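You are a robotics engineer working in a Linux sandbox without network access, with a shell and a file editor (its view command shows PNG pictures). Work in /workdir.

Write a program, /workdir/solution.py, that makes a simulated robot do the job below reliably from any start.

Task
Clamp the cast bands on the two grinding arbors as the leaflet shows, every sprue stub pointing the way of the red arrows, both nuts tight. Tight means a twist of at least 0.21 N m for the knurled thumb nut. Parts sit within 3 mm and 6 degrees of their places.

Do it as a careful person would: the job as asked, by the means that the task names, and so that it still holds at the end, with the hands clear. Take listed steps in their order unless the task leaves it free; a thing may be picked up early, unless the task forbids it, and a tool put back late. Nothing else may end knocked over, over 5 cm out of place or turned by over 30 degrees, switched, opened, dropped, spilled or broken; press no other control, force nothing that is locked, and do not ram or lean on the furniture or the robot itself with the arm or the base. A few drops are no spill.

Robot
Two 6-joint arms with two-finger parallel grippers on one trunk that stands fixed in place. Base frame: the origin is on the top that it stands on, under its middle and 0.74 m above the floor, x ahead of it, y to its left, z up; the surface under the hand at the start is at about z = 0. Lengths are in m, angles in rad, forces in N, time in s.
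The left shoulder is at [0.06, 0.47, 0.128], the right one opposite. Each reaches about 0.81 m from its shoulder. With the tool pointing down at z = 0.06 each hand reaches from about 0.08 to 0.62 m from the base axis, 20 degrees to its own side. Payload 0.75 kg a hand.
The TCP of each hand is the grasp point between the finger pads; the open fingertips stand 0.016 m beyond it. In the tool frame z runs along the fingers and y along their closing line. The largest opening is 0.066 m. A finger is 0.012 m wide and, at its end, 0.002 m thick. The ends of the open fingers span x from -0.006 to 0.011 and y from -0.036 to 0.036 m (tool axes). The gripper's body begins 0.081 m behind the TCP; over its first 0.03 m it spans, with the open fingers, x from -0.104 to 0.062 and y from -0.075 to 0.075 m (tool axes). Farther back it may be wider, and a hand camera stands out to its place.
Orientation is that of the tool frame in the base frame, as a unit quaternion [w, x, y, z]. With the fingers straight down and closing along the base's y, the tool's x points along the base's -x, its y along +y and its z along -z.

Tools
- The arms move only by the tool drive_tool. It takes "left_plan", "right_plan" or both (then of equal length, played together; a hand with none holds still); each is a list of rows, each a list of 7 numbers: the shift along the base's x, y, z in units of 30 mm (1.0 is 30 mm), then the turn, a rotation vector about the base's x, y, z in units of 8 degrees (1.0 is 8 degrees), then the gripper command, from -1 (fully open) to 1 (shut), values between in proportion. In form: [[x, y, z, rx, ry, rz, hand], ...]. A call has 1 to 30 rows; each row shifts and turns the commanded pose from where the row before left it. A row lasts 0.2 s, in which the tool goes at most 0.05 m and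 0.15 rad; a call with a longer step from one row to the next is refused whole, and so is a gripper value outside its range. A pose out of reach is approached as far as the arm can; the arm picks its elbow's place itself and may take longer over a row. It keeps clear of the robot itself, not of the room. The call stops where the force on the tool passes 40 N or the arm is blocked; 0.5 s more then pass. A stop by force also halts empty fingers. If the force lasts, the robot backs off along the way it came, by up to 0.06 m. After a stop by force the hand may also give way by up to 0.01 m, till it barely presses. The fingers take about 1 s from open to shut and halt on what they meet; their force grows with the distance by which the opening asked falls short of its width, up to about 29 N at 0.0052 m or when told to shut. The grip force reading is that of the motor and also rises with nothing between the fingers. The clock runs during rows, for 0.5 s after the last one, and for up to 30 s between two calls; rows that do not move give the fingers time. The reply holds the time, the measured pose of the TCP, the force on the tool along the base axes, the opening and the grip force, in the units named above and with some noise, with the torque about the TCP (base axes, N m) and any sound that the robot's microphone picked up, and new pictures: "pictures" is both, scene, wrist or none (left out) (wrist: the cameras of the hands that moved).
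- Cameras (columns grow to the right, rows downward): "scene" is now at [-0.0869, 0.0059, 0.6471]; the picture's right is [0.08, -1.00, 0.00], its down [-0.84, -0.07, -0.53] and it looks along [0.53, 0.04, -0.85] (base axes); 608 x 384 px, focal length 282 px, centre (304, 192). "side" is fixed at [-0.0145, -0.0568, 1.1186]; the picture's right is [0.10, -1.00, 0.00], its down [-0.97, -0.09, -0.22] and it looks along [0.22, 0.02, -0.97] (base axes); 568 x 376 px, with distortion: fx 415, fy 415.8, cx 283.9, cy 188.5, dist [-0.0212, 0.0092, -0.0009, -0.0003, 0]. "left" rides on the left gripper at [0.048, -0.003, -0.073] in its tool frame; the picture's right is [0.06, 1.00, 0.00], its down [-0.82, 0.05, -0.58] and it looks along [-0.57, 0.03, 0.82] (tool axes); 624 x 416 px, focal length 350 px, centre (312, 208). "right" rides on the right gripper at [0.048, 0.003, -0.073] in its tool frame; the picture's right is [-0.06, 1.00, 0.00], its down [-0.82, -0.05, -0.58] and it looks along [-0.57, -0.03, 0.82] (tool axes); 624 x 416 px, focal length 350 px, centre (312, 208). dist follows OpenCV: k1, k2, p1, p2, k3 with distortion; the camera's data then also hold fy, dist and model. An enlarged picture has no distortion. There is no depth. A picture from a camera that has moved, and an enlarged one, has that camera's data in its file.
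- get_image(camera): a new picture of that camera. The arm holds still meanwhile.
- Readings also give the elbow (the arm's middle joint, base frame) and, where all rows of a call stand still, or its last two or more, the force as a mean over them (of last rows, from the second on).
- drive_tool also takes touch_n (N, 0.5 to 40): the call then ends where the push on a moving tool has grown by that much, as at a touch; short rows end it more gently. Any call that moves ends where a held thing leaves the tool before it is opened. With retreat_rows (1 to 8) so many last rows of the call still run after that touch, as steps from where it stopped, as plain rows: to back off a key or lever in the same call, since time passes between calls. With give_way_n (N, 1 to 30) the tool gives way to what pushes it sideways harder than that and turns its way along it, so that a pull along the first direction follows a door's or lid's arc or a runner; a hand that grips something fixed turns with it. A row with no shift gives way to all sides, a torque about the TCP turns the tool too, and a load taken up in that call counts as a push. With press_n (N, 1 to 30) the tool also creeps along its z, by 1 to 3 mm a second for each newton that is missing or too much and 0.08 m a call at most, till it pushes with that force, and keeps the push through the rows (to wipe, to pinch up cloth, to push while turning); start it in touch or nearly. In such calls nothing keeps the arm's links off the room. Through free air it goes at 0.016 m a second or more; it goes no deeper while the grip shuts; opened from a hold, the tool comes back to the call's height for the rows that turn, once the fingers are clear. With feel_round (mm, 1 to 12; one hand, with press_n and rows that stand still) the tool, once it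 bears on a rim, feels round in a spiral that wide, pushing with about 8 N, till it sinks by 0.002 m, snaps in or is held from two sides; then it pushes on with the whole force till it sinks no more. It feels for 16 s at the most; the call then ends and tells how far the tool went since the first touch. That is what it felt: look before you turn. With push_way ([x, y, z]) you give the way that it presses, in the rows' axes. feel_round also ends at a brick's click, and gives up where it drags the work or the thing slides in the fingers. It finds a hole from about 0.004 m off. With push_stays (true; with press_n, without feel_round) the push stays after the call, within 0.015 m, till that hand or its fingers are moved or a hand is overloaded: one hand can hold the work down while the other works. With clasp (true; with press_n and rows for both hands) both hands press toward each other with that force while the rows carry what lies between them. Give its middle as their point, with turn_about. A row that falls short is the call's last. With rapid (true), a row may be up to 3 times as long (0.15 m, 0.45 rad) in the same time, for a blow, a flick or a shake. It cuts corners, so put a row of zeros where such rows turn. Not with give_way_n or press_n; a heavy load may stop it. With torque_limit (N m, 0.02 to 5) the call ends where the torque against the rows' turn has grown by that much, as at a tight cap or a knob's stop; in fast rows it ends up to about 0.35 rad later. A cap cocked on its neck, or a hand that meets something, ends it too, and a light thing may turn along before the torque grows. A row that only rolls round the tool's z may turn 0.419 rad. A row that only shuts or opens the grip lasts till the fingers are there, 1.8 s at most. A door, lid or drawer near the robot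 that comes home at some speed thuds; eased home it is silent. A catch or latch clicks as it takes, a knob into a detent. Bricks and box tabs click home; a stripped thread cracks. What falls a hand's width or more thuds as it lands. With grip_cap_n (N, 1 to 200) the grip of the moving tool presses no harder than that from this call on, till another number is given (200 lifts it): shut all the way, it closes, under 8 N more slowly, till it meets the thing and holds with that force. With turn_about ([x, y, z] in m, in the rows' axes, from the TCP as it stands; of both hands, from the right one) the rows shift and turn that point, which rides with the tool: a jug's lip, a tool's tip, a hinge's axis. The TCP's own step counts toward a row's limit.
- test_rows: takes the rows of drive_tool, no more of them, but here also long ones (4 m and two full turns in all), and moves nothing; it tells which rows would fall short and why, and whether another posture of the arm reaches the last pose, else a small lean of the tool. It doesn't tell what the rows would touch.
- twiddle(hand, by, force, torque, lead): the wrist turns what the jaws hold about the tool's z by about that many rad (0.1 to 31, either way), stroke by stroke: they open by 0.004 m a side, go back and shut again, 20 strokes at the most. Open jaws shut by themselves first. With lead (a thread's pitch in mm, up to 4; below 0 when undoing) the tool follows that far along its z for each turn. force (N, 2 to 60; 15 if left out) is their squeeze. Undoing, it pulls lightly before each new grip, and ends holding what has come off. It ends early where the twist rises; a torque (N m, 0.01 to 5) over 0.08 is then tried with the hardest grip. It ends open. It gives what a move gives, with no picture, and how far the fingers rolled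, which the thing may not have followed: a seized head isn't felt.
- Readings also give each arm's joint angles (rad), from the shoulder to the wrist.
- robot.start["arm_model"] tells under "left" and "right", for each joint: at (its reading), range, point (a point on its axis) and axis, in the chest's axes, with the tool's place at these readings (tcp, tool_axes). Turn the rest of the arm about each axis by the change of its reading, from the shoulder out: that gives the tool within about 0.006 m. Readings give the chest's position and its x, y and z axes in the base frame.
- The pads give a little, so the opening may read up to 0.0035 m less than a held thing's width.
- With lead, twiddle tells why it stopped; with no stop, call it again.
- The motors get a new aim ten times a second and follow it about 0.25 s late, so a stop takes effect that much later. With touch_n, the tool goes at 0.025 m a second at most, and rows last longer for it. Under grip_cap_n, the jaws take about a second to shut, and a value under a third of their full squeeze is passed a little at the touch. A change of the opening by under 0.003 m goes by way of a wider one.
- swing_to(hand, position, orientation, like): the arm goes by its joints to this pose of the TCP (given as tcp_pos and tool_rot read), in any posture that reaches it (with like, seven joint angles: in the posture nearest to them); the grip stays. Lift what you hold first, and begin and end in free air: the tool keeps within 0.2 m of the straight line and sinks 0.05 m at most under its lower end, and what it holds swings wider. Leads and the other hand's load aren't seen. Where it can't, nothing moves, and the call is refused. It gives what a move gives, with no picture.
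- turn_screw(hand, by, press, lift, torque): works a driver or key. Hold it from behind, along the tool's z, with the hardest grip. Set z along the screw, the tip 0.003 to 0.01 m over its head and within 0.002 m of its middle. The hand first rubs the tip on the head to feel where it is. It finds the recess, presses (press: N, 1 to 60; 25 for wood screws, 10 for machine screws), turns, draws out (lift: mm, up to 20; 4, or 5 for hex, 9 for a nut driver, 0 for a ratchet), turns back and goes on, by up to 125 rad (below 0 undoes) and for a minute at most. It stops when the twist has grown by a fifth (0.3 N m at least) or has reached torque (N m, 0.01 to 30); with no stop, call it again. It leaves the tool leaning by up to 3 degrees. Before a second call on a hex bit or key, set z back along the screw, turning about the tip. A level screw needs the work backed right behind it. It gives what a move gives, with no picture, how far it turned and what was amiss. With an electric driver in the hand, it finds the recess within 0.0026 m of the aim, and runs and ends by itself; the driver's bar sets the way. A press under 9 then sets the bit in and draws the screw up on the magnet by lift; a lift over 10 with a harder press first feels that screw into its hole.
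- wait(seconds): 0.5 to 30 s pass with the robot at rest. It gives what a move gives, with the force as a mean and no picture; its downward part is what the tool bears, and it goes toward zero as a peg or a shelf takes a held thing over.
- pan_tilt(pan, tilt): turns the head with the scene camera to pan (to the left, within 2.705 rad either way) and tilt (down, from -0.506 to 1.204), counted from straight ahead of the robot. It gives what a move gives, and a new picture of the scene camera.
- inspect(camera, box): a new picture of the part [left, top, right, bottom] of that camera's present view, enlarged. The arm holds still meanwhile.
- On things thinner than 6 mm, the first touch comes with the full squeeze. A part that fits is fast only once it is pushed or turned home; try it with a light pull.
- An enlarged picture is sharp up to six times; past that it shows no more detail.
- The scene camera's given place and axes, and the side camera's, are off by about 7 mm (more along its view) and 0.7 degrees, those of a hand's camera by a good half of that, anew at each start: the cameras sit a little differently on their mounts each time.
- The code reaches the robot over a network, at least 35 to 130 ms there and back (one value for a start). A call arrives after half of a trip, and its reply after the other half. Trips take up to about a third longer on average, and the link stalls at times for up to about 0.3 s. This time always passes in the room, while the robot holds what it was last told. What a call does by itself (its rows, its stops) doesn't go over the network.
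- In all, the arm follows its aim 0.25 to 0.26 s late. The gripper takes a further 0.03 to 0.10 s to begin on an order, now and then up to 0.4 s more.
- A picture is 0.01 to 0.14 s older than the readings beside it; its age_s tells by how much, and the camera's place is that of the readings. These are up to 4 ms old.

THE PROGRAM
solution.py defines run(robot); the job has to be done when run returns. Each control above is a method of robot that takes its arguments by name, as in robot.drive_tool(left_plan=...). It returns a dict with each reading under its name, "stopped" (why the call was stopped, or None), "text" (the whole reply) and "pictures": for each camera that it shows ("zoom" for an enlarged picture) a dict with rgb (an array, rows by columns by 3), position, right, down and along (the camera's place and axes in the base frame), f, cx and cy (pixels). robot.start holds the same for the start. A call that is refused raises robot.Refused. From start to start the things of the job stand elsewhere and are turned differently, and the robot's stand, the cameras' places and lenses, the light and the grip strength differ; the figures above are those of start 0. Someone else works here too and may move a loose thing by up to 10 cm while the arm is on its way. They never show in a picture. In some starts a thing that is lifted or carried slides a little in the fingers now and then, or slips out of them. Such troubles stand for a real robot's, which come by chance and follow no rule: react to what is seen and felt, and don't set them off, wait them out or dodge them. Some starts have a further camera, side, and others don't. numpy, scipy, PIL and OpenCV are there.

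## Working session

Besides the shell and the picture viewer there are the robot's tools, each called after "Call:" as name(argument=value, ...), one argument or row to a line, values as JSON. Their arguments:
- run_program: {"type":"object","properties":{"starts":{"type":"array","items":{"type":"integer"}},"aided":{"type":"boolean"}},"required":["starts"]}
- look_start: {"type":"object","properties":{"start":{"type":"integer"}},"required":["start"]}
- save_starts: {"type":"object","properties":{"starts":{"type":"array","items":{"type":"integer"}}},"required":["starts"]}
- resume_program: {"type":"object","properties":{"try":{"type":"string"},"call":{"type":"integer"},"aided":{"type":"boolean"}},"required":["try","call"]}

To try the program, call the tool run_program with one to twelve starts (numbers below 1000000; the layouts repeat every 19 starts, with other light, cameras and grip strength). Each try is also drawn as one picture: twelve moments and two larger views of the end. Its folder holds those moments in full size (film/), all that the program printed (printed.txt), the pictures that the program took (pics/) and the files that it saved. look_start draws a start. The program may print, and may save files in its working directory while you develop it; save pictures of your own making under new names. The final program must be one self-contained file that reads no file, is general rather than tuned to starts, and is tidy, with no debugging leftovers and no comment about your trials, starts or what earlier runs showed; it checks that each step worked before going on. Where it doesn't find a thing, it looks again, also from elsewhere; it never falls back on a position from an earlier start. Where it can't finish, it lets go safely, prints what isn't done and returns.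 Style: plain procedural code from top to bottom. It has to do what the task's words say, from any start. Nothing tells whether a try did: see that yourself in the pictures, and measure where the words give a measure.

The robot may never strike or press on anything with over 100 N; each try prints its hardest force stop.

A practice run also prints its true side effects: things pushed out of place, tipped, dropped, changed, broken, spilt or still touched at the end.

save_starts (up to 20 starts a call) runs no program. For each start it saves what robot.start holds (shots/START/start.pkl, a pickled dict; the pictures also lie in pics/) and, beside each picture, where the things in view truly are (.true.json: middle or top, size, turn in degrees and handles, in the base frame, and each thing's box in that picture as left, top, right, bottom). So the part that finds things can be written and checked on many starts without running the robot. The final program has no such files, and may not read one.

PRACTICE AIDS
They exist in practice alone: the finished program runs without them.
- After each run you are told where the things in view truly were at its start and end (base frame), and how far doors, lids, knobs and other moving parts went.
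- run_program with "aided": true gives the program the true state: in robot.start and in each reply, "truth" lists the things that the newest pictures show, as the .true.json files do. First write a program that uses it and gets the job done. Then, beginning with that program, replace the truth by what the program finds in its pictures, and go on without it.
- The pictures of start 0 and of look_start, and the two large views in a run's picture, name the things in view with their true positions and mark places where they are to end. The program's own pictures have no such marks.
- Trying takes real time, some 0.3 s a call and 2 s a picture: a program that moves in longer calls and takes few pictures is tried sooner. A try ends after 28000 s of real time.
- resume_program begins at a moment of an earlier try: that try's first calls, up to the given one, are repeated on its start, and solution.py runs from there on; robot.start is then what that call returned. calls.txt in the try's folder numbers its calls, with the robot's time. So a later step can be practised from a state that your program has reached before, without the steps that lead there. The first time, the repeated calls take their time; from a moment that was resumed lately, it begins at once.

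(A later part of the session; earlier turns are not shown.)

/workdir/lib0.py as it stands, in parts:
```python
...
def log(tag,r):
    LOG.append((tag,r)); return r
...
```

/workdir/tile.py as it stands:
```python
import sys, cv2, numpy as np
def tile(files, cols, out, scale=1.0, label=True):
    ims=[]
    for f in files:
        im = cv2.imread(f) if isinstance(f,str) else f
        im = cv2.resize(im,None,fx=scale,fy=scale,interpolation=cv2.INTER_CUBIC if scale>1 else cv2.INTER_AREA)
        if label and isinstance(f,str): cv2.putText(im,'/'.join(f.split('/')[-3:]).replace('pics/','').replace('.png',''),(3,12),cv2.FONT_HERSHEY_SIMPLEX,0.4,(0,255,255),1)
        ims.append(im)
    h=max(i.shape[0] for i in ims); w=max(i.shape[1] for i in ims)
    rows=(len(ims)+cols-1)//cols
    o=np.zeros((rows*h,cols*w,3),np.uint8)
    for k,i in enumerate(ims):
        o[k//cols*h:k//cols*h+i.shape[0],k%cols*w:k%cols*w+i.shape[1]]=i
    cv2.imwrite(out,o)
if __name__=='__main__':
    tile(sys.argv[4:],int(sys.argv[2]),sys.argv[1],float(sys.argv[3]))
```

Call:
run_program(
  starts=[0],
)

```text
start 0: the program ran to its end; ended at 48 s after 31 calls; force stops 0; side effects: none; picture: runs/004_start0/film.png
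truly, at the start (base frame, m): cast rose gold band middle [0.169, 0.377, 0.024], turned -57.0 degrees; blue spacer middle [0.161, 0.324, 0.024], turned 150.0 degrees; cast rose gold band middle [0.154, 0.271, 0.024], turned 97.0 degrees; small clamp collar middle [0.227, 0.371, 0.028], turned -32.0 degrees; cast yellow gold band middle [0.222, 0.317, 0.024], turned 21.0 degrees; black spacer middle [0.213, 0.262, 0.024], turned 174.0 degrees; cast yellow gold band middle [0.267, -0.106, 0.024], turned 64.0 degrees; black spacer middle [0.25, -0.16, 0.024], turned 11.0 degrees; cast yellow gold band middle [0.233, -0.214, 0.024], turned -142.0 degrees; blue spacer middle [0.323, -0.124, 0.024], turned -65.0 degrees; cast rose gold band middle [0.307, -0.179, 0.024], turned -118.0 degrees; large clamp collar middle [0.292, -0.23, 0.028], turned 89.0 degrees; orange bridge bar middle [0.327, 0.179, 0.018], turned -91.0 degrees; knurled thumb nut middle [0.326, 0.052, 0.008], turned -29.0 degrees; knurled thumb nut middle [0.133, -0.158, 0.008], turned -95.0 degrees; left ring board middle [0.19, 0.32, 0.012], turned -97.0 degrees
truly, at the end (base frame, m): cast rose gold band middle [0.169, 0.377, 0.024], turned -57.0 degrees; blue spacer middle [0.161, 0.324, 0.024], turned 150.0 degrees; cast rose gold band middle [0.154, 0.271, 0.024], turned 97.0 degrees; small clamp collar middle [0.227, 0.371, 0.028], turned -32.0 degrees; cast yellow gold band middle [0.222, 0.317, 0.024], turned 21.0 degrees; black spacer middle [0.213, 0.262, 0.024], turned 174.0 degrees; cast yellow gold band middle [0.267, -0.106, 0.024], turned 64.0 degrees; black spacer middle [0.25, -0.16, 0.024], turned 11.0 degrees; cast yellow gold band middle [0.233, -0.214, 0.024], turned -142.0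 degrees; blue spacer middle [0.323, -0.124, 0.024], turned -65.0 degrees; cast rose gold band middle [0.307, -0.179, 0.024], turned -118.0 degrees; large clamp collar middle [0.292, -0.23, 0.028], turned 89.0 degrees; orange bridge bar middle [0.327, 0.179, 0.018], turned -91.0 degrees; knurled thumb nut middle [0.326, 0.052, 0.008], turned -29.0 degrees; knurled thumb nut middle [0.133, -0.158, 0.008], turned -95.0 degrees; left ring board middle [0.19, 0.32, 0.012], turned -97.0 degrees
gap 0.033 0.0 None
grip t 8.3 [0.1701 0.3233 0.0812] [ 0.   -1.03  0.23] F [0.2, -0.3, 1.7] T [-0.13, -0.04, 0.12] gap 0.0229 0.0 None
grip t 9.8 [0.1694 0.323  0.0809] [-0.11 -0.92  0.34] F [-0.2, -1.1, 3.2] T [0.16, 0.05, 0.01] gap 0.0133 0.1 None
grip t 11.2 [0.1699 0.323  0.0805] [ 0.   -1.03  0.23] F [0.9, 0.8, 1.6] T [-0.05, -0.05, -0.07] gap 0.0 23.1 None
 t 13.4 [0.1696 0.3235 0.0804] [ 0.23 -1.03  0.23] F [1.1, 1.6, 0.2] T [-0.15, -0.03, -0.11] gap 0.0661 0.2 None
 t 14.8 [0.1693 0.3044 0.157 ] [ 1.03 -0.34 -0.23] F [0.8, 0.9, -5.4] T [-0.04, -0.09, -0.09] gap 0.0661 0.0 None
 t 16.6 [0.2567 0.1636 0.1585] [ 0.8  -0.46 -0.23] F [-5.8, 7.5, -3.6] T [-0.04, -0.1, 0.07] gap 0.0661 0.0 None
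bar t 17.8 [0.2795 0.1694 0.094 ] [ 0.11 -0.92 -0.23] F [-0.3, -1.7, 4.2] T [0.12, 0.01, 0.08] gap 0.0661 0.1 None
 t 19.6 [0.2189 0.1041 0.1766] [ 0.8  -0.57 -0.46] F [-3.6, 9.9, -3.9] T [-0.11, -0.05, -0.09] gap 0.0661 0.1 None
plate t 21.0 [0.1447 0.0465 0.1577] [ 1.26 -0.69 -0.34] F [-1.0, 12.4, -3.2] T [0.08, 0.04, -0.08] gap 0.0661 0.2 None
plate t 22.1 [0.1457 0.0423 0.1973] [ 1.03 -0.8  -0.23] F [-2.3, 13.3, -5.6] T [-0.11, 0.03, -0.01] gap 0.0661 0.0 None
plate t 23.7 [0.1521 0.0693 0.1559] [  1.16  -0.23 -29.66] F [2.9, -12.3, 2.4] T [0.14, -0.01, 0.12] gap 0.0661 0.1 None
plate t 25.3 [0.1728 0.0913 0.1558] [  0.48   0.36 -59.9 ] F [2.3, -11.7, 1.3] T [0.06, 0.1, 0.11] gap 0.0661 0.1 None
plate t 27.0 [0.202  0.1021 0.1555] [ -0.25   1.02 -89.67] F [-0.1, 0.1, -2.4] T [-0.14, 0.04, 0.11] gap 0.0661 0.1 None
plate t 29.1 [0.2447 0.087  0.158 ] [  -1.61    1.75 -134.91] F [-4.3, 7.4, -2.4] T [0.09, 0.08, 0.1] gap 0.0661 0.0 None
plate t 31.2 [0.2458 0.0451 0.1574] [  -2.69    2.51 -179.16] F [-4.3, 12.9, -3.7] T [-0.08, -0.07, 0.07] gap 0.0661 0.0 None
plate t 34.5 [0.2071 0.0984 0.1955] [ -0.64   1.15 -90.08] F [5.1, -10.6, 2.2] T [-0.13, 0.02, -0.06] gap 0.0661 0.1 None
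plate t 37.7 [0.1451 0.0465 0.1579] [ 1.49 -0.92 -0.34] F [-1.5, 11.6, -2.5] T [0.11, 0.07, -0.09] gap 0.0661 0.1 None
plate t 39.9 [0.1599 0.0017 0.1567] [ 1.41 -1.41 44.19] F [-3.2, 14.7, -4.0] T [-0.11, -0.06, -0.11] gap 0.0661 0.0 None
plate t 41.9 [ 0.2034 -0.017   0.1565] [ 1.91 -1.78 89.09] F [-4.7, 16.7, -5.6] T [-0.13, -0.12, -0.08] gap 0.0661 0.0 None
plate t 45.2 [0.1679 0.0402 0.133 ] [ 1.49 -0.57  0.46] F [3.6, -14.1, 0.1] T [0.11, -0.03, 0.08] gap 0.0661 0.2 None
 t 48.1 [0.2517 0.3501 0.2043] [ 0.11 -0.46  0.  ] F [5.9, -4.7, 3.4] T [-0.06, -0.17, 0.08] gap 0.0661 0.2 None
```

```bash
cd /workdir; ls runs/004_start0 runs/004_start0/pics | grep -v json | tr '\n' ' '; P=runs/004_start0/pics; python3 tile.py v/a.png 3 1.0 $P/002_zoom.png $P/004_left.png $P/005_zoom.png $P/006_zoom.png $P/008_left.png $P/010_left.png $P/011_zoom.png $P/015_left.png $P/016_zoom.png
```

```text
runs/004_start0: calls.txt film film.png log.pkl pics printed.txt solution.py  runs/004_start0/pics: 000_left.png 000_right.png 000_scene.png 000_side.png 001_scene.png 002_zoom.png 004_left.png 005_zoom.png 006_zoom.png 007_left.png 009_left.png 010_left.png 011_left.png 012_zoom.png 017_left.png 018_zoom.png 021_left.png 022_left.png 023_left.png 024_left.png 026_left.png 027_left.png 028_left.png 030_left.png 031_left.png 033_left.png 034_left.png 035_left.png 037_zoom.png [ WARN:0@0.038] global loadsave.cpp:275 findDecoder imread_('runs/004_start0/pics/008_left.png'): can't open/read file: check file path/integrity
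Traceback (most recent call last):
  File "/workdir/tile.py", line 16, in <module>
    tile(sys.argv[4:],int(sys.argv[2]),sys.argv[1],float(sys.argv[3]))
    ~~~~^^^^^^^^^^^^^^^^^^^^^^^^^^^^^^^^^^^^^^^^^^^^^^^^^^^^^^^^^^^^^^
  File "/workdir/tile.py", line 6, in tile
    im = cv2.resize(im,None,fx=scale,fy=scale,interpolation=cv2.INTER_CUBIC if scale>1 else cv2.INTER_AREA)
cv2.error: OpenCV(4.12.0) /io/opencv/modules/imgproc/src/resize.cpp:4208: error: (-215:Assertion failed) !ssize.empty() in function 'resize'
```

View /workdir/v/a.png

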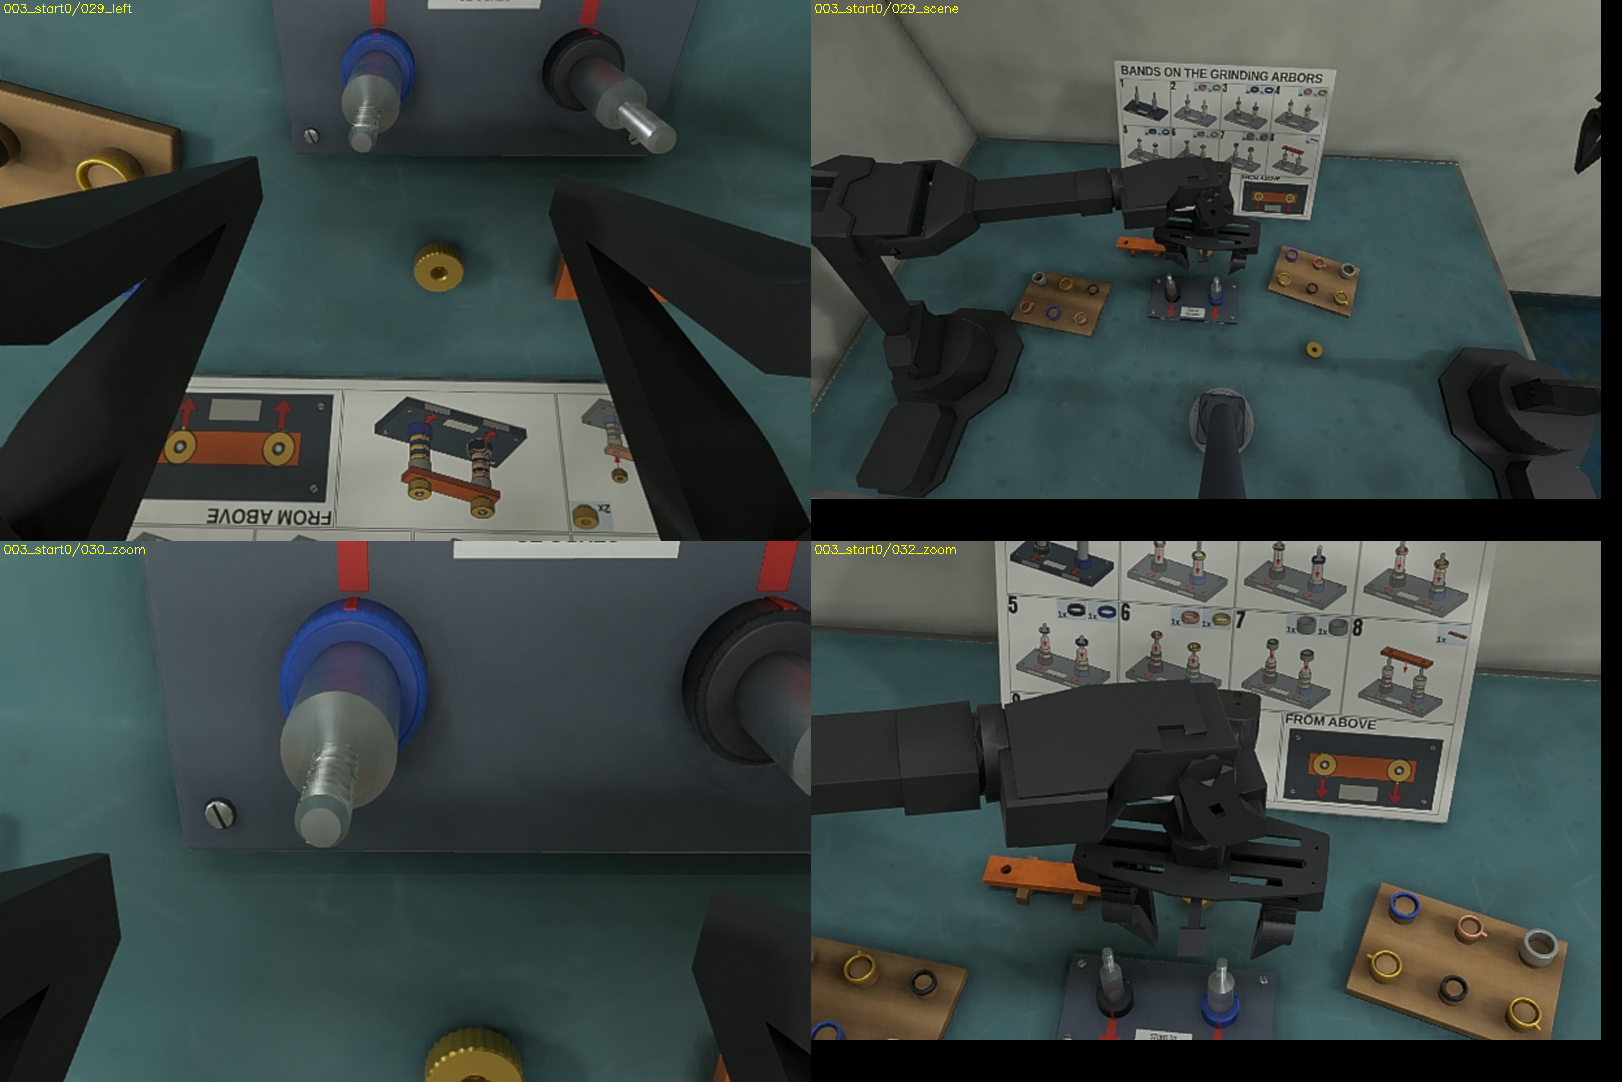

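```bash
cd /workdir; P=runs/004_start0/pics; python3 tile.py v/a.png 3 1.0 $P/002_zoom.png $P/004_left.png $P/005_zoom.png $P/006_zoom.png $P/009_left.png $P/011_left.png $P/012_zoom.png $P/017_left.png $P/018_zoom.png;  python3 tile.py v/b.png 4 0.7 $P/02[1-8]_left.png $P/03[0-5]_left.png
```

```text
(no output)
```

View /workdir/v/a.png

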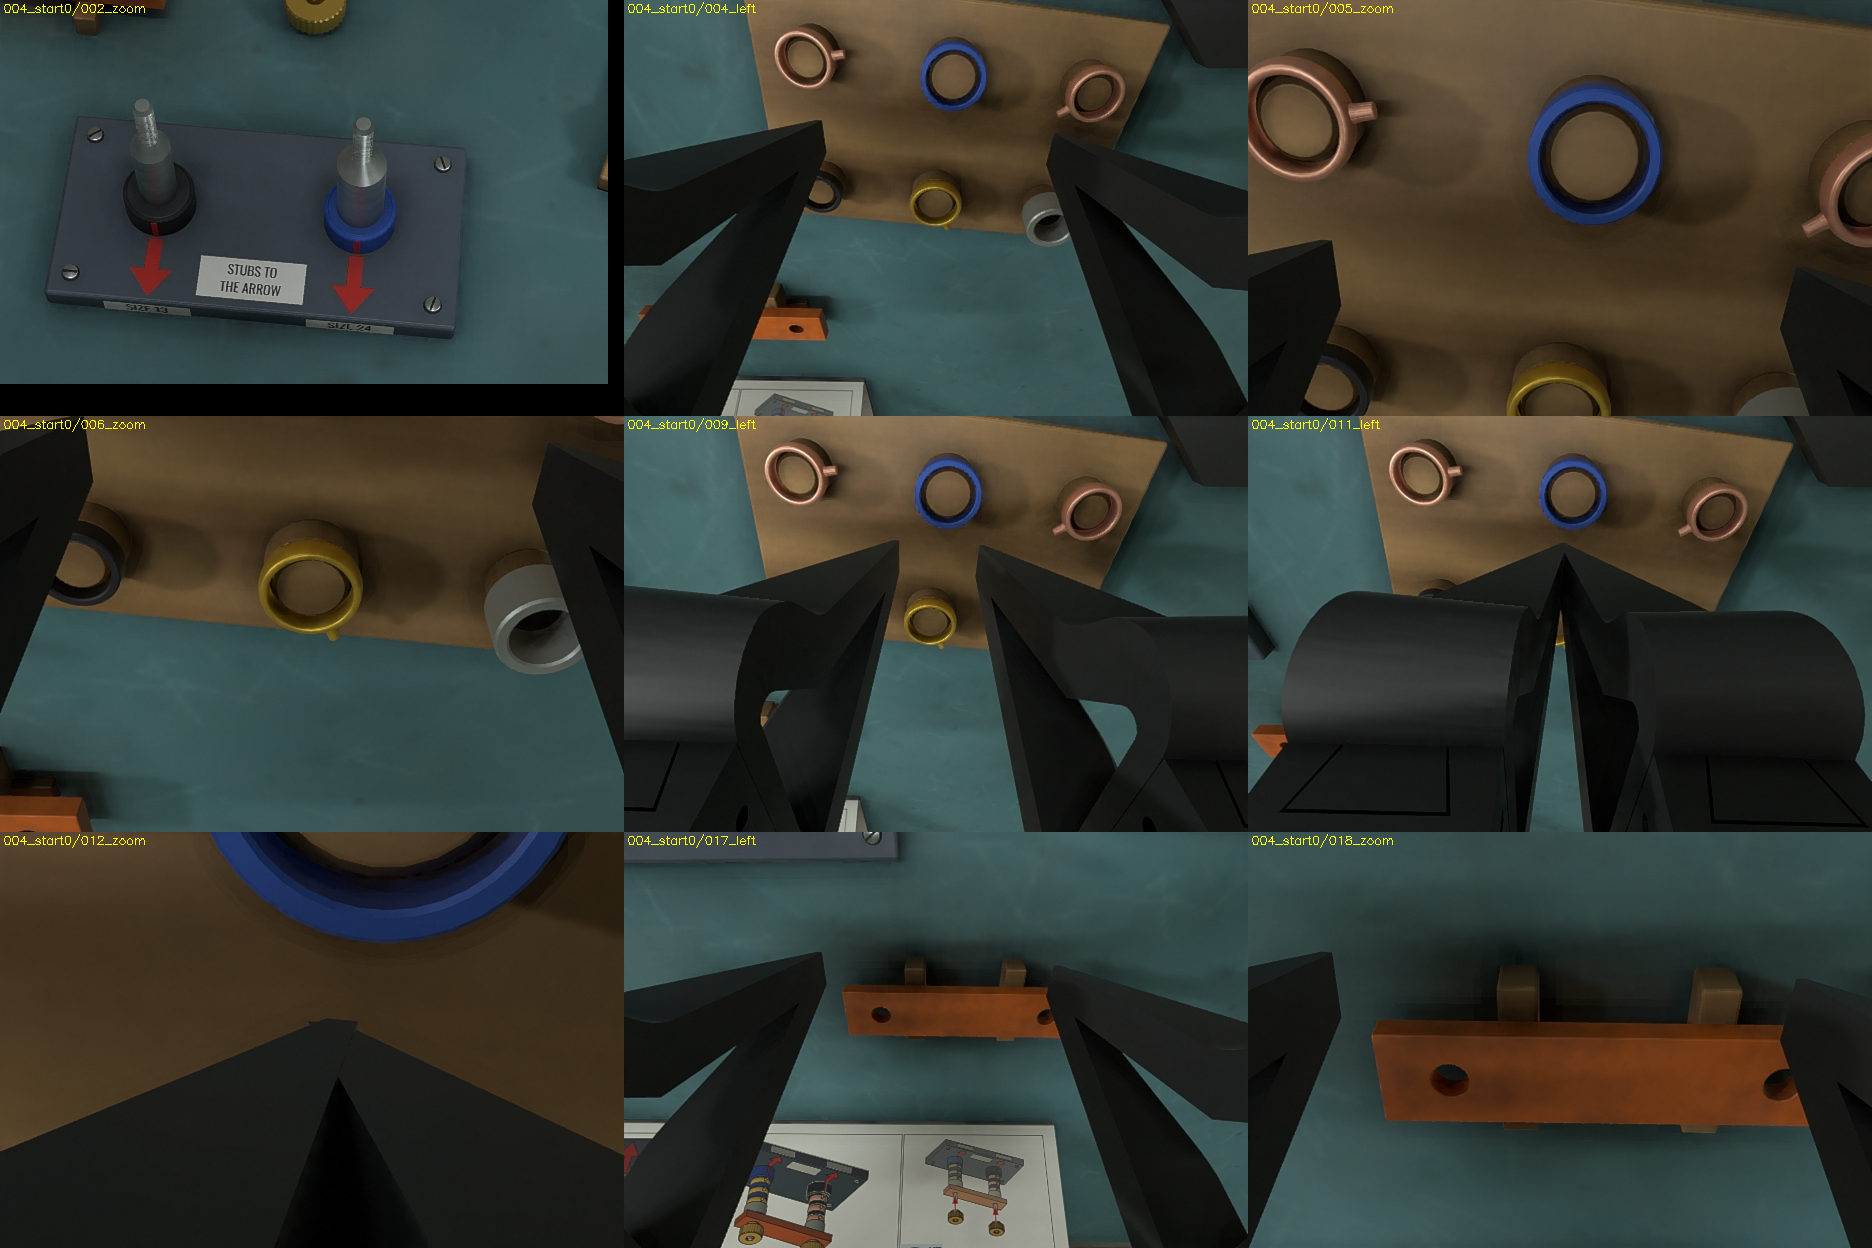

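View /workdir/v/b.png

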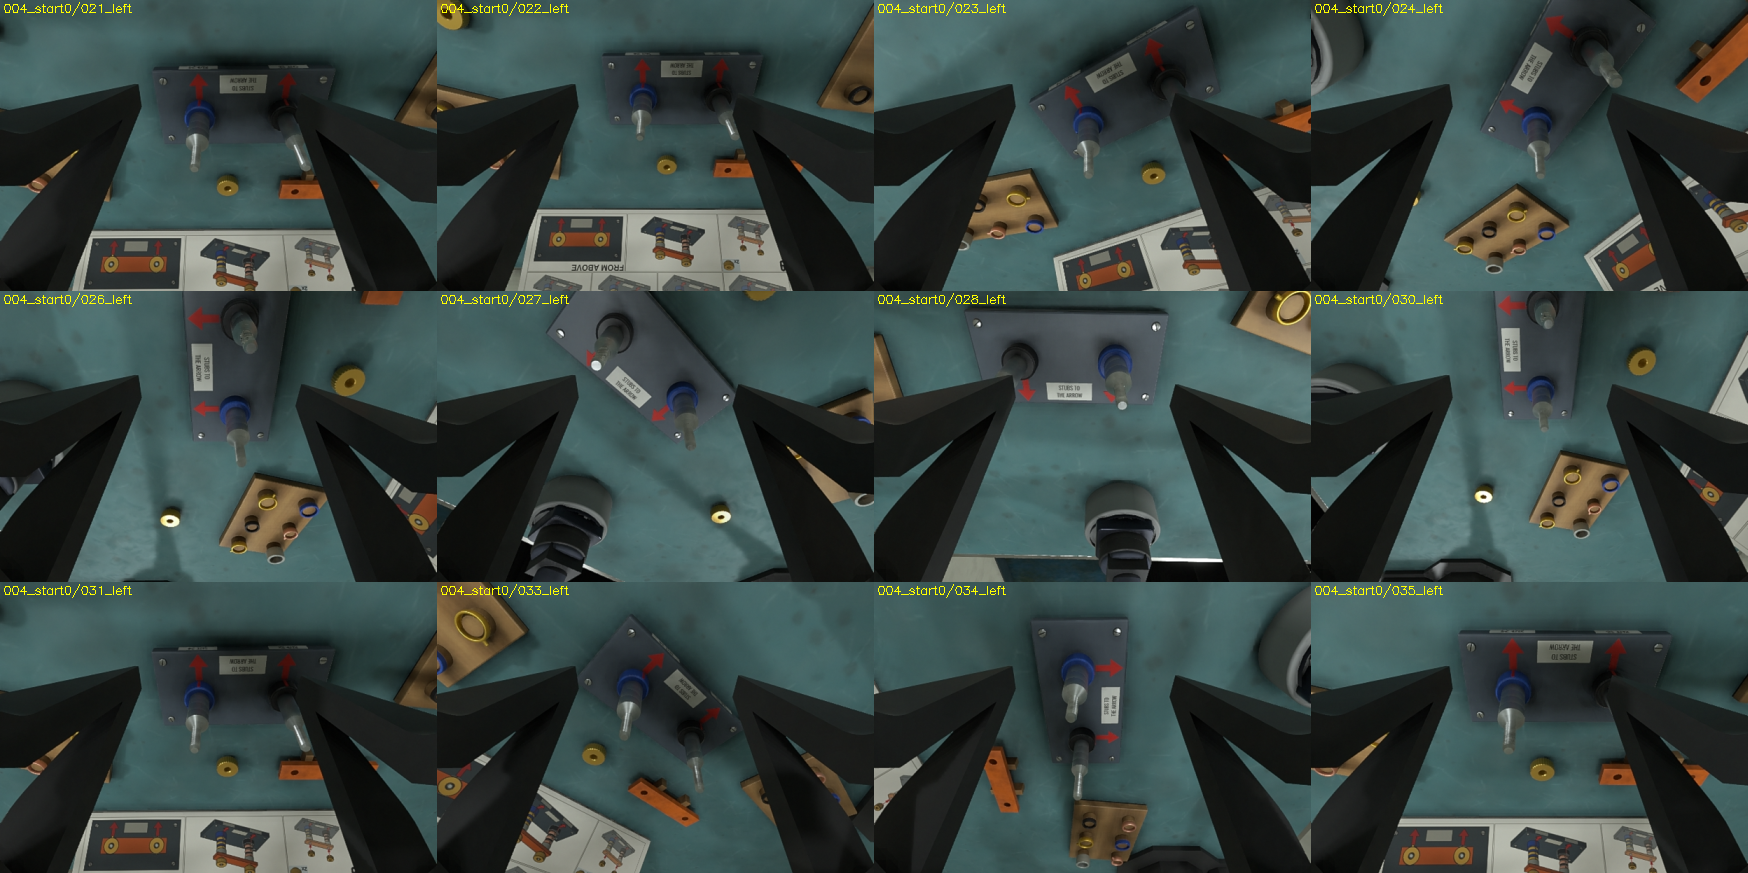

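```bash
cd /workdir; cat > an.py <<'EOF'
import numpy as np, pickle, cv2
from scipy.spatial.transform import Rotation as Rot
from scipy.optimize import least_squares
from scipy import ndimage as ndi
np.set_printoptions(precision=4, suppress=True, linewidth=200)
def cam_of(p):
    R=np.array([p['right'],p['down'],p['along']],float).T
    u,_,v=np.linalg.svd(R); R=u@v
    return dict(p=np.array(p['position'],float),R=R,f=p['f'],c=np.array([p['cx'],p['cy']],float),rgb=p['rgb'])
def proj(c,P):
    Q=(np.asarray(P)-c['p'])@c['R']; return Q[...,:2]/Q[...,2:]*c['f']+c['c']
def ray(c,uv):
    uv=np.asarray(uv,float); d=np.concatenate([(uv-c['c'])/c['f'],np.ones(uv.shape[:-1]+(1,))],-1); return d@c['R'].T
def onz(c,uv,z):
    d=ray(c,uv); return c['p']+d*((z-c['p'][2])/d[...,2:])
def load(run): return pickle.load(open(f'runs/{run}/log.pkl','rb'))
def pic(r): return cam_of(list(r['pictures'].values())[0])
EOF
python3 - <<'EOF'
from an import *
L=load('004_start0')
for i,(t,r) in enumerate(L):
    if r.get('pictures'): print(i,t,list(r['pictures']),end='; ')
c=pic(L[2][1])
print()
for z in (0.010,):
  for n,uv in dict(corn=[(79,117),(467,149),(453,329),(46,290)],screw=[(95,134),(442,163),(432,303),(70,271)],arrow=[(149,295),(129,267),(173,271),(143,269),(160,270),(146,238),(163,239),(351,314),(331,285),(375,289)],label=[(200,255),(307,264),(303,305),(196,295)]).items():
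    print(n,onz(c,uv,z)[:,:2].round(4).tolist())
im=cv2.resize(c['rgb'][80:350,30:480,::-1],None,fx=3,fy=3,interpolation=cv2.INTER_CUBIC); cv2.imwrite('v/a.png',im)
EOF
```

```text
0 start ['scene', 'right', 'left', 'side']; 1 head ['scene']; 2 z ['zoom']; 4 board ['left']; 5 z ['zoom']; 6 z ['zoom']; 7 grip ['left']; 8 grip ['left']; 9 grip ['left']; 10 grip ['left']; 11 z ['zoom']; 15 bar ['left']; 16 z ['zoom']; 18 plate ['left']; 19 plate ['left']; 20 plate ['left']; 21 plate ['left']; 22 plate ['left']; 23 plate ['left']; 24 plate ['left']; 25 plate ['left']; 26 plate ['left']; 27 plate ['left']; 28 plate ['left']; 29 plate ['left']; 30 z ['zoom']; 
corn [[0.2385, 0.1327], [0.2394, -0.0316], [0.1583, -0.0304], [0.1588, 0.1335]]
screw [[0.2311, 0.1247], [0.2318, -0.0215], [0.1686, -0.0214], [0.168, 0.1252]]
arrow [[0.1608, 0.092], [0.1721, 0.1017], [0.1721, 0.0838], [0.1718, 0.096], [0.172, 0.0891], [0.1856, 0.0967], [0.1858, 0.0897], [0.1606, 0.0105], [0.1723, 0.0196], [0.1724, 0.0018]]
label [[0.1802, 0.0738], [0.1805, 0.0301], [0.1626, 0.03], [0.1627, 0.0732]]
```

View /workdir/v/a.png

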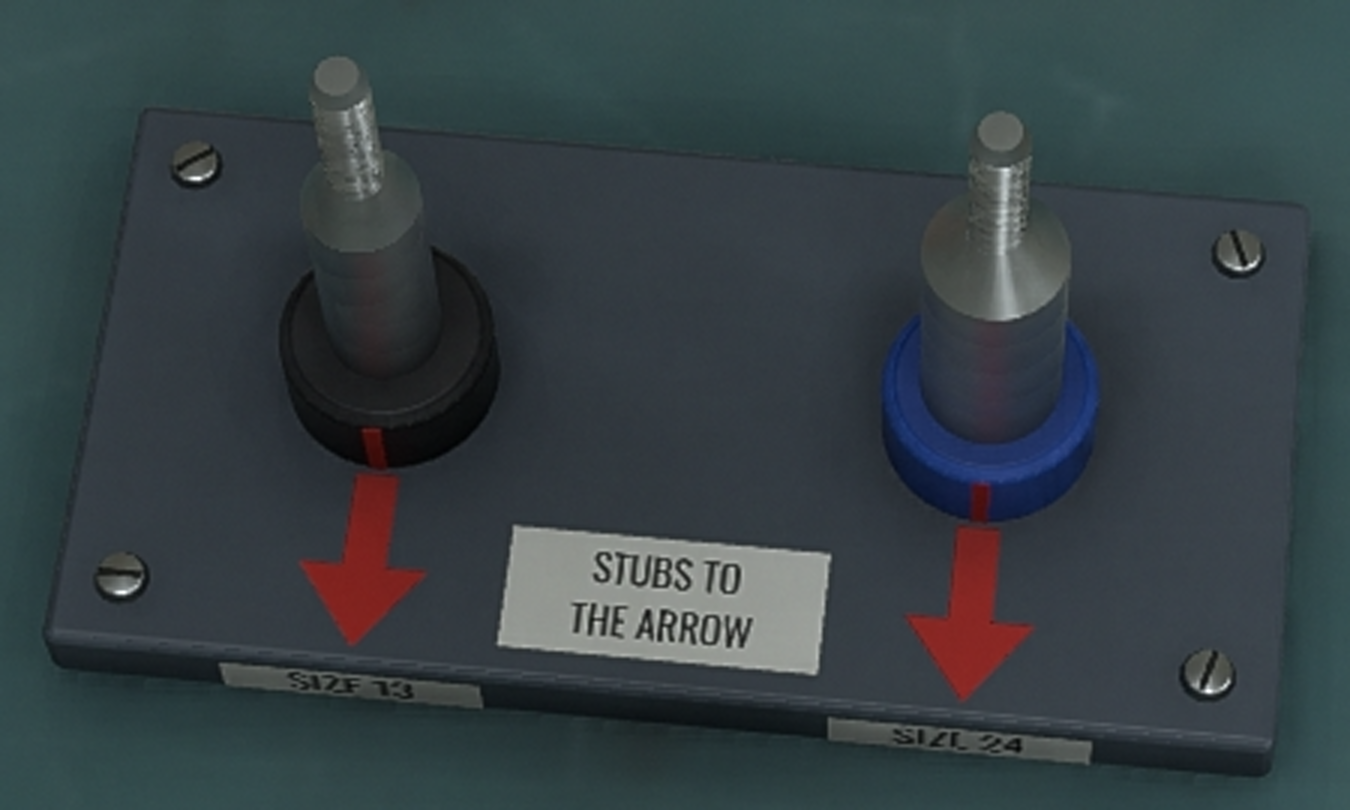

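```bash
cd /workdir; sed -i "s/c=np.array(\[p\['cx'\],p\['cy'\]\],float)/c=np.array([p['cx'],p['cy']],float)-0.5/" an.py; cat >> an.py <<'EOF'
def samp(img,uv):
    uv=np.asarray(uv,np.float32)
    return cv2.remap(img,uv[...,0],uv[...,1],cv2.INTER_LINEAR,borderMode=cv2.BORDER_REPLICATE)
def edges(img,uv,nrm,reach,step=0.5):
    s=np.arange(-reach-1,reach+1.01,step)
    pr=samp(img,uv[:,None]+nrm[:,None]*s[None,:,None])
    if pr.ndim==2: pr=pr[...,None]
    g=np.linalg.norm(ndi.gaussian_filter1d(pr,1.5,axis=1,order=1,mode='nearest'),axis=2)/step
    k=g[:,2:-2].argmax(1)+2; i=np.arange(len(k))
    a,b,c=g[i,k-1],g[i,k],g[i,k+1]
    ok=(b>=a)&(b>=c)
    off=s[k]+step*np.clip(0.5*(a-c)/np.minimum(a-2*b+c,-1e-6),-1,1)
    return off,b*ok
def moved(c,x):
    d=dict(c); d['R']=Rot.from_rotvec(x[3:6]).as_matrix()@c['R']; d['p']=c['p']+x[:3]; return d
def draw(c,P,scale=1,col=(0,255,255),im=None):
    if im is None: im=cv2.resize(c['rgb'][...,::-1],None,fx=scale,fy=scale,interpolation=cv2.INTER_CUBIC)
    for u in (proj(c,P)+0.5)*scale-0.5:
        if 0<=u[0]<im.shape[1]-1 and 0<=u[1]<im.shape[0]-1: im[int(round(u[1])),int(round(u[0]))]=col
    return im
EOF
cat > t1.py <<'EOF'
from an import *
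from tile import tile
L=load('004_start0')
# scene camera scale from the true places
import json
T=json.load(open('shots/0/pics/000_scene.true.json'))['things']
c=cam_of(L[0][1]['pictures']['scene'])
P=np.array([t['centre'] for t in T[:15]]); U=np.array([[(t['box'][0]+t['box'][2])/2,(t['box'][1]+t['box'][3])/2] for t in T[:15]])
print((proj(c,P)-U).round(1).T)
Q=np.array([onz(c,u,p[2]) for u,p in zip(U,P)])
A=np.c_[Q[:,:2],np.ones(15)]; print(np.linalg.lstsq(A,P[:,:2],rcond=None)[0])
# bar
c=pic(L[16][1]); im=cv2.resize(c['rgb'][160:330,100:600,::-1],None,fx=3,fy=3,interpolation=cv2.INTER_CUBIC); cv2.imwrite('v/a.png',im)
EOF
python3 t1.py
```

```text
[[-7.7 -7.7 -6.7 -7.4 -6.8 -6.6 -4.3 -4.2 -3.9 -4.4 -4.2 -4.5 -5.8 -4.7 -4.4]
 [-7.8 -7.1 -6.7 -7.5 -7.5 -7.2 -7.3 -6.7 -6.4 -6.5 -6.3 -6.7 -7.2 -6.6 -6.5]]
[[1.0295 0.0024]
 [0.0043 1.0296]
 [0.0113 0.0138]]
```

```bash
cd /workdir; cat > t2.py <<'EOF'
from an import *
from tile import tile
L=load('004_start0')
names=['hl','xf','xb','a0','a1','a2','aw','ah','l0','l1','lw','rf','zf','rb0','rb1','zb','rt','zt']
g0=np.array([84.5,-43,40,-16,-30,-42,3.5,9.2,-21.3,-39.6,22.4,15,22,8,9.8,60,2.8,90.])
ZP=10.
def seg(a,b,n,m=1.2):
    a=np.array(a,float);b=np.array(b,float);l=np.linalg.norm(b-a);t=np.linspace(m/l,1-m/l,n)[:,None]
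    return a+(b-a)*t,np.tile((b-a)/l,(n,1))
def circ(x,y,z,r,n):
    a=np.arange(n)*2*np.pi/n
    return np.c_[x+r*np.cos(a),y+r*np.sin(a),np.full(n,z)],np.c_[-np.sin(a),np.cos(a),0*a]
def model(g):
    hl,xf,xb,a0,a1,a2,aw,ah,l0,l1,lw,rf,zf,rb0,rb1,zb,rt,zt=g
    S=[];K=[]
    def poly(pts,ns,k,m=1.2):
        for i,n in enumerate(ns):
            if n: S.append(seg(list(pts[i])+[ZP],list(pts[(i+1)%len(pts)])+[ZP],n,m)); K.extend([k]*n)
    poly([(xf,-hl),(xb,-hl),(xb,hl),(xf,hl)],[16,30,16,30],0,4)
    for y in (-42,42):
        poly([(a0,y-aw),(a1,y-aw),(a1,y-ah),(a2,y),(a1,y+ah),(a1,y+aw),(a0,y+aw)],[8,3,8,8,3,8,3],1)
    poly([(l0,-lw),(l1,-lw),(l1,lw),(l0,lw)],[8,18,8,18],2)
    S.append(circ(0,-42,zf,rf,40)); K+= [3]*40
    for y in (-42,42): S.append(circ(0,y,zt,rt,16)); K+=[4]*16
    for y,r in ((-42,rb1),(42,rb0)): S.append(circ(0,y,zb,r,24)); K+=[5]*24
    return np.vstack([s[0] for s in S])/1000,np.vstack([s[1] for s in S]),np.array(K)
O=np.array([0.2185,0.0675,0])
def ortho(c,ctr,z,half,res):
    t=np.arange(-half,half+1e-9,res); X,Y=np.meshgrid(ctr[0]+t,ctr[1]+t,indexing='ij')
    return samp(c['rgb'].astype(np.float32),proj(c,np.stack([X,Y,np.full_like(X,z)],-1))),t
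def coarse(c):
    o,t=ortho(c,O,0.01,0.12,0.001)
    red=np.clip((o[...,0]-np.maximum(o[...,1],o[...,2])*1.6)/(o[...,0]+10),0,0.3)
    wh=np.clip((o.min(2)-70)/150,0,0.3)
    T=np.zeros((50,130),np.float32);W=T.copy()
    for y in (-42,42): cv2.fillPoly(T,[np.array([(y+65-4,34),(y+65-4,20),(y+65-9,20),(y+65,8),(y+65+9,20),(y+65+4,20),(y+65+4,34)])],1)
    W[10:29,43:88]=1
    s=cv2.matchTemplate(red.astype(np.float32),T-T.mean(),cv2.TM_CCORR)+0.4*cv2.matchTemplate(wh.astype(np.float32),W-W.mean(),cv2.TM_CCORR)
    i,j=np.unravel_index(s.argmax(),s.shape)
    return np.array([t[i+50],t[j+65],0])
def measure(c,g,reach,kinds):
    P,T,K=model(g);P=P+O
    uv=proj(c,P);tn=proj(c,P+T*1e-4)-uv;tn/=np.linalg.norm(tn,axis=1)[:,None];n=np.c_[-tn[:,1],tn[:,0]]
    img=c['rgb'].astype(np.float32)
    off,st=edges(img,uv,n,reach)
    h,w=img.shape[:2]
    ok=(st>np.array([2,6,6,4,3,3])[K])&(uv>3).all(1)&(uv<[w-4,h-4]).all(1)&np.isin(K,kinds)
    nw=np.c_[T[:,1],-T[:,0],0*T[:,0]]
    facing=((c['p']-P)*nw).sum(1)>0
    ok&=~(np.isin(K,[0,3])&facing)
    if c['f']<400:
        U,V=uv.T
        ok&=~((V>115+np.maximum(0,(200-U))*0.2)&(U<205-np.maximum(0,V-155)*0.38))&~((V>125+np.maximum(0,(U-430))*0.25)&(U>418+np.maximum(0,V-165)*0.26))
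    return ok,uv+n*off[:,None],n
def res(c,g,m):
    ok,q,n=m;P=model(g)[0]+O
    return ((proj(c,P[ok])-q[ok])*n[ok]).sum(1)
if __name__=='__main__':
  idx=[2]+list(range(18,31))
  C0=[pic(L[i][1]) for i in idx]; C=[]
  for c in C0:
    d=coarse(c); c=moved(c,np.r_[-d,0,0,0])
    for reach in (8,6,4,3,2):
        m=measure(c,g0,reach*c['f']/350/(np.linalg.norm(c['p']-O)/0.24),[0,1,2])
        x=least_squares(lambda x:np.r_[res(moved(c,x),g0,m),x[:3]/0.01,x[3:]/0.05],np.zeros(6),loss='cauchy',f_scale=reach/4,x_scale=[.001]*3+[.01]*3).x
        c=moved(c,x)
    C.append(c)
  g=g0.copy()
  for it in range(3):
    M=[measure(c,g,2.5*c['f']/350/(np.linalg.norm(c['p']-O)/0.24),[0,1,2]) for c in C]
    def f(x): return np.concatenate([res(moved(c,x[len(g0)+6*i:][:6]),x[:len(g0)],m) for i,(c,m) in enumerate(zip(C,M))]+[(x[:len(g0)]-g0)*np.r_[[0.1]*3,10,[0.1]*14]])
    x=least_squares(f,np.r_[g,np.zeros(6*len(C))],loss='cauchy',f_scale=0.3,x_scale=np.r_[np.ones(len(g)),([.001]*3+[.01]*3)*len(C)],max_nfev=15).x
    g=x[:len(g0)]; C=[moved(c,x[len(g0)+6*i:][:6]) for i,c in enumerate(C)]
  print(dict(zip(names,g.round(2).tolist())))
  for c0,c,m in zip(C0,C,M): print((c['p']-c0['p'])*1000,np.degrees(Rot.from_matrix(c['R']@c0['R'].T).as_rotvec()).round(2),m[0].sum(),np.median(abs(res(c,g,m))).round(2))
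  pickle.dump((g,C,C0),open('ba.pkl','wb'))
  P=model(g)[0]+O
  tile([draw(C[0],P,1.5)]+[draw(C[i],P,2.5)[:576,330:1242] for i in (1,5,7)]+[draw(C[-1],P,1.5)]+[draw(C[11],P,2.5)[:576,330:1242]],2,'v/a.png')
EOF
time python3 t2.py
```

```text
{'hl': 84.21, 'xf': -43.54, 'xb': 38.88, 'a0': -16.0, 'a1': -29.92, 'a2': -42.17, 'aw': 3.08, 'ah': 9.26, 'l0': -21.9, 'l1': -40.1, 'lw': 22.11, 'rf': 15.0, 'zf': 22.0, 'rb0': 8.0, 'rb1': 9.8, 'zb': 60.0, 'rt': 2.8, 'zt': 90.0}
[-9.2658 -4.5056  3.1076] [ 1.51 -1.81  0.52] 196 0.16
[-1.4     1.7457  0.9443] [-0.98 -1.11 -3.65] 179 0.09
[0.9791 1.3204 1.4443] [-0.98 -0.58 -3.55] 184 0.12
[-2.3167  3.3352 -0.5009] [-1.5  -1.72 -3.79] 187 0.13
[ 1.2825  1.9816 -0.9411] [-1.64 -1.11 -3.71] 182 0.12
[-1.9162  2.1531 -2.3942] [-2.1  -1.89 -3.32] 202 0.18
[-4.8339 -7.7124  6.8143] [ 0.32 -2.64 -3.84] 173 0.19
[-8.2748 -4.5759  5.6022] [-0.58 -2.68 -3.42] 162 0.2
[-3.1647  2.0185 -1.531 ] [-1.81 -2.16 -3.38] 198 0.13
[-1.2423  1.4668  1.2207] [-0.85 -1.02 -3.82] 180 0.1
[-4.6288 -0.9803 -0.7746] [-0.24 -1.43 -3.46] 177 0.12
[-7.1086 -1.8857 -0.8185] [-0.21 -1.51 -3.66] 207 0.14
[-2.3738 -0.2335  0.2067] [-0.47 -1.37 -3.52] 180 0.09
[-3.1598 -0.9533 -0.257 ] [-0.27 -1.6  -3.45] 175 0.14
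real	0m26.692s
user	0m29.644s
sys	0m0.248s
```

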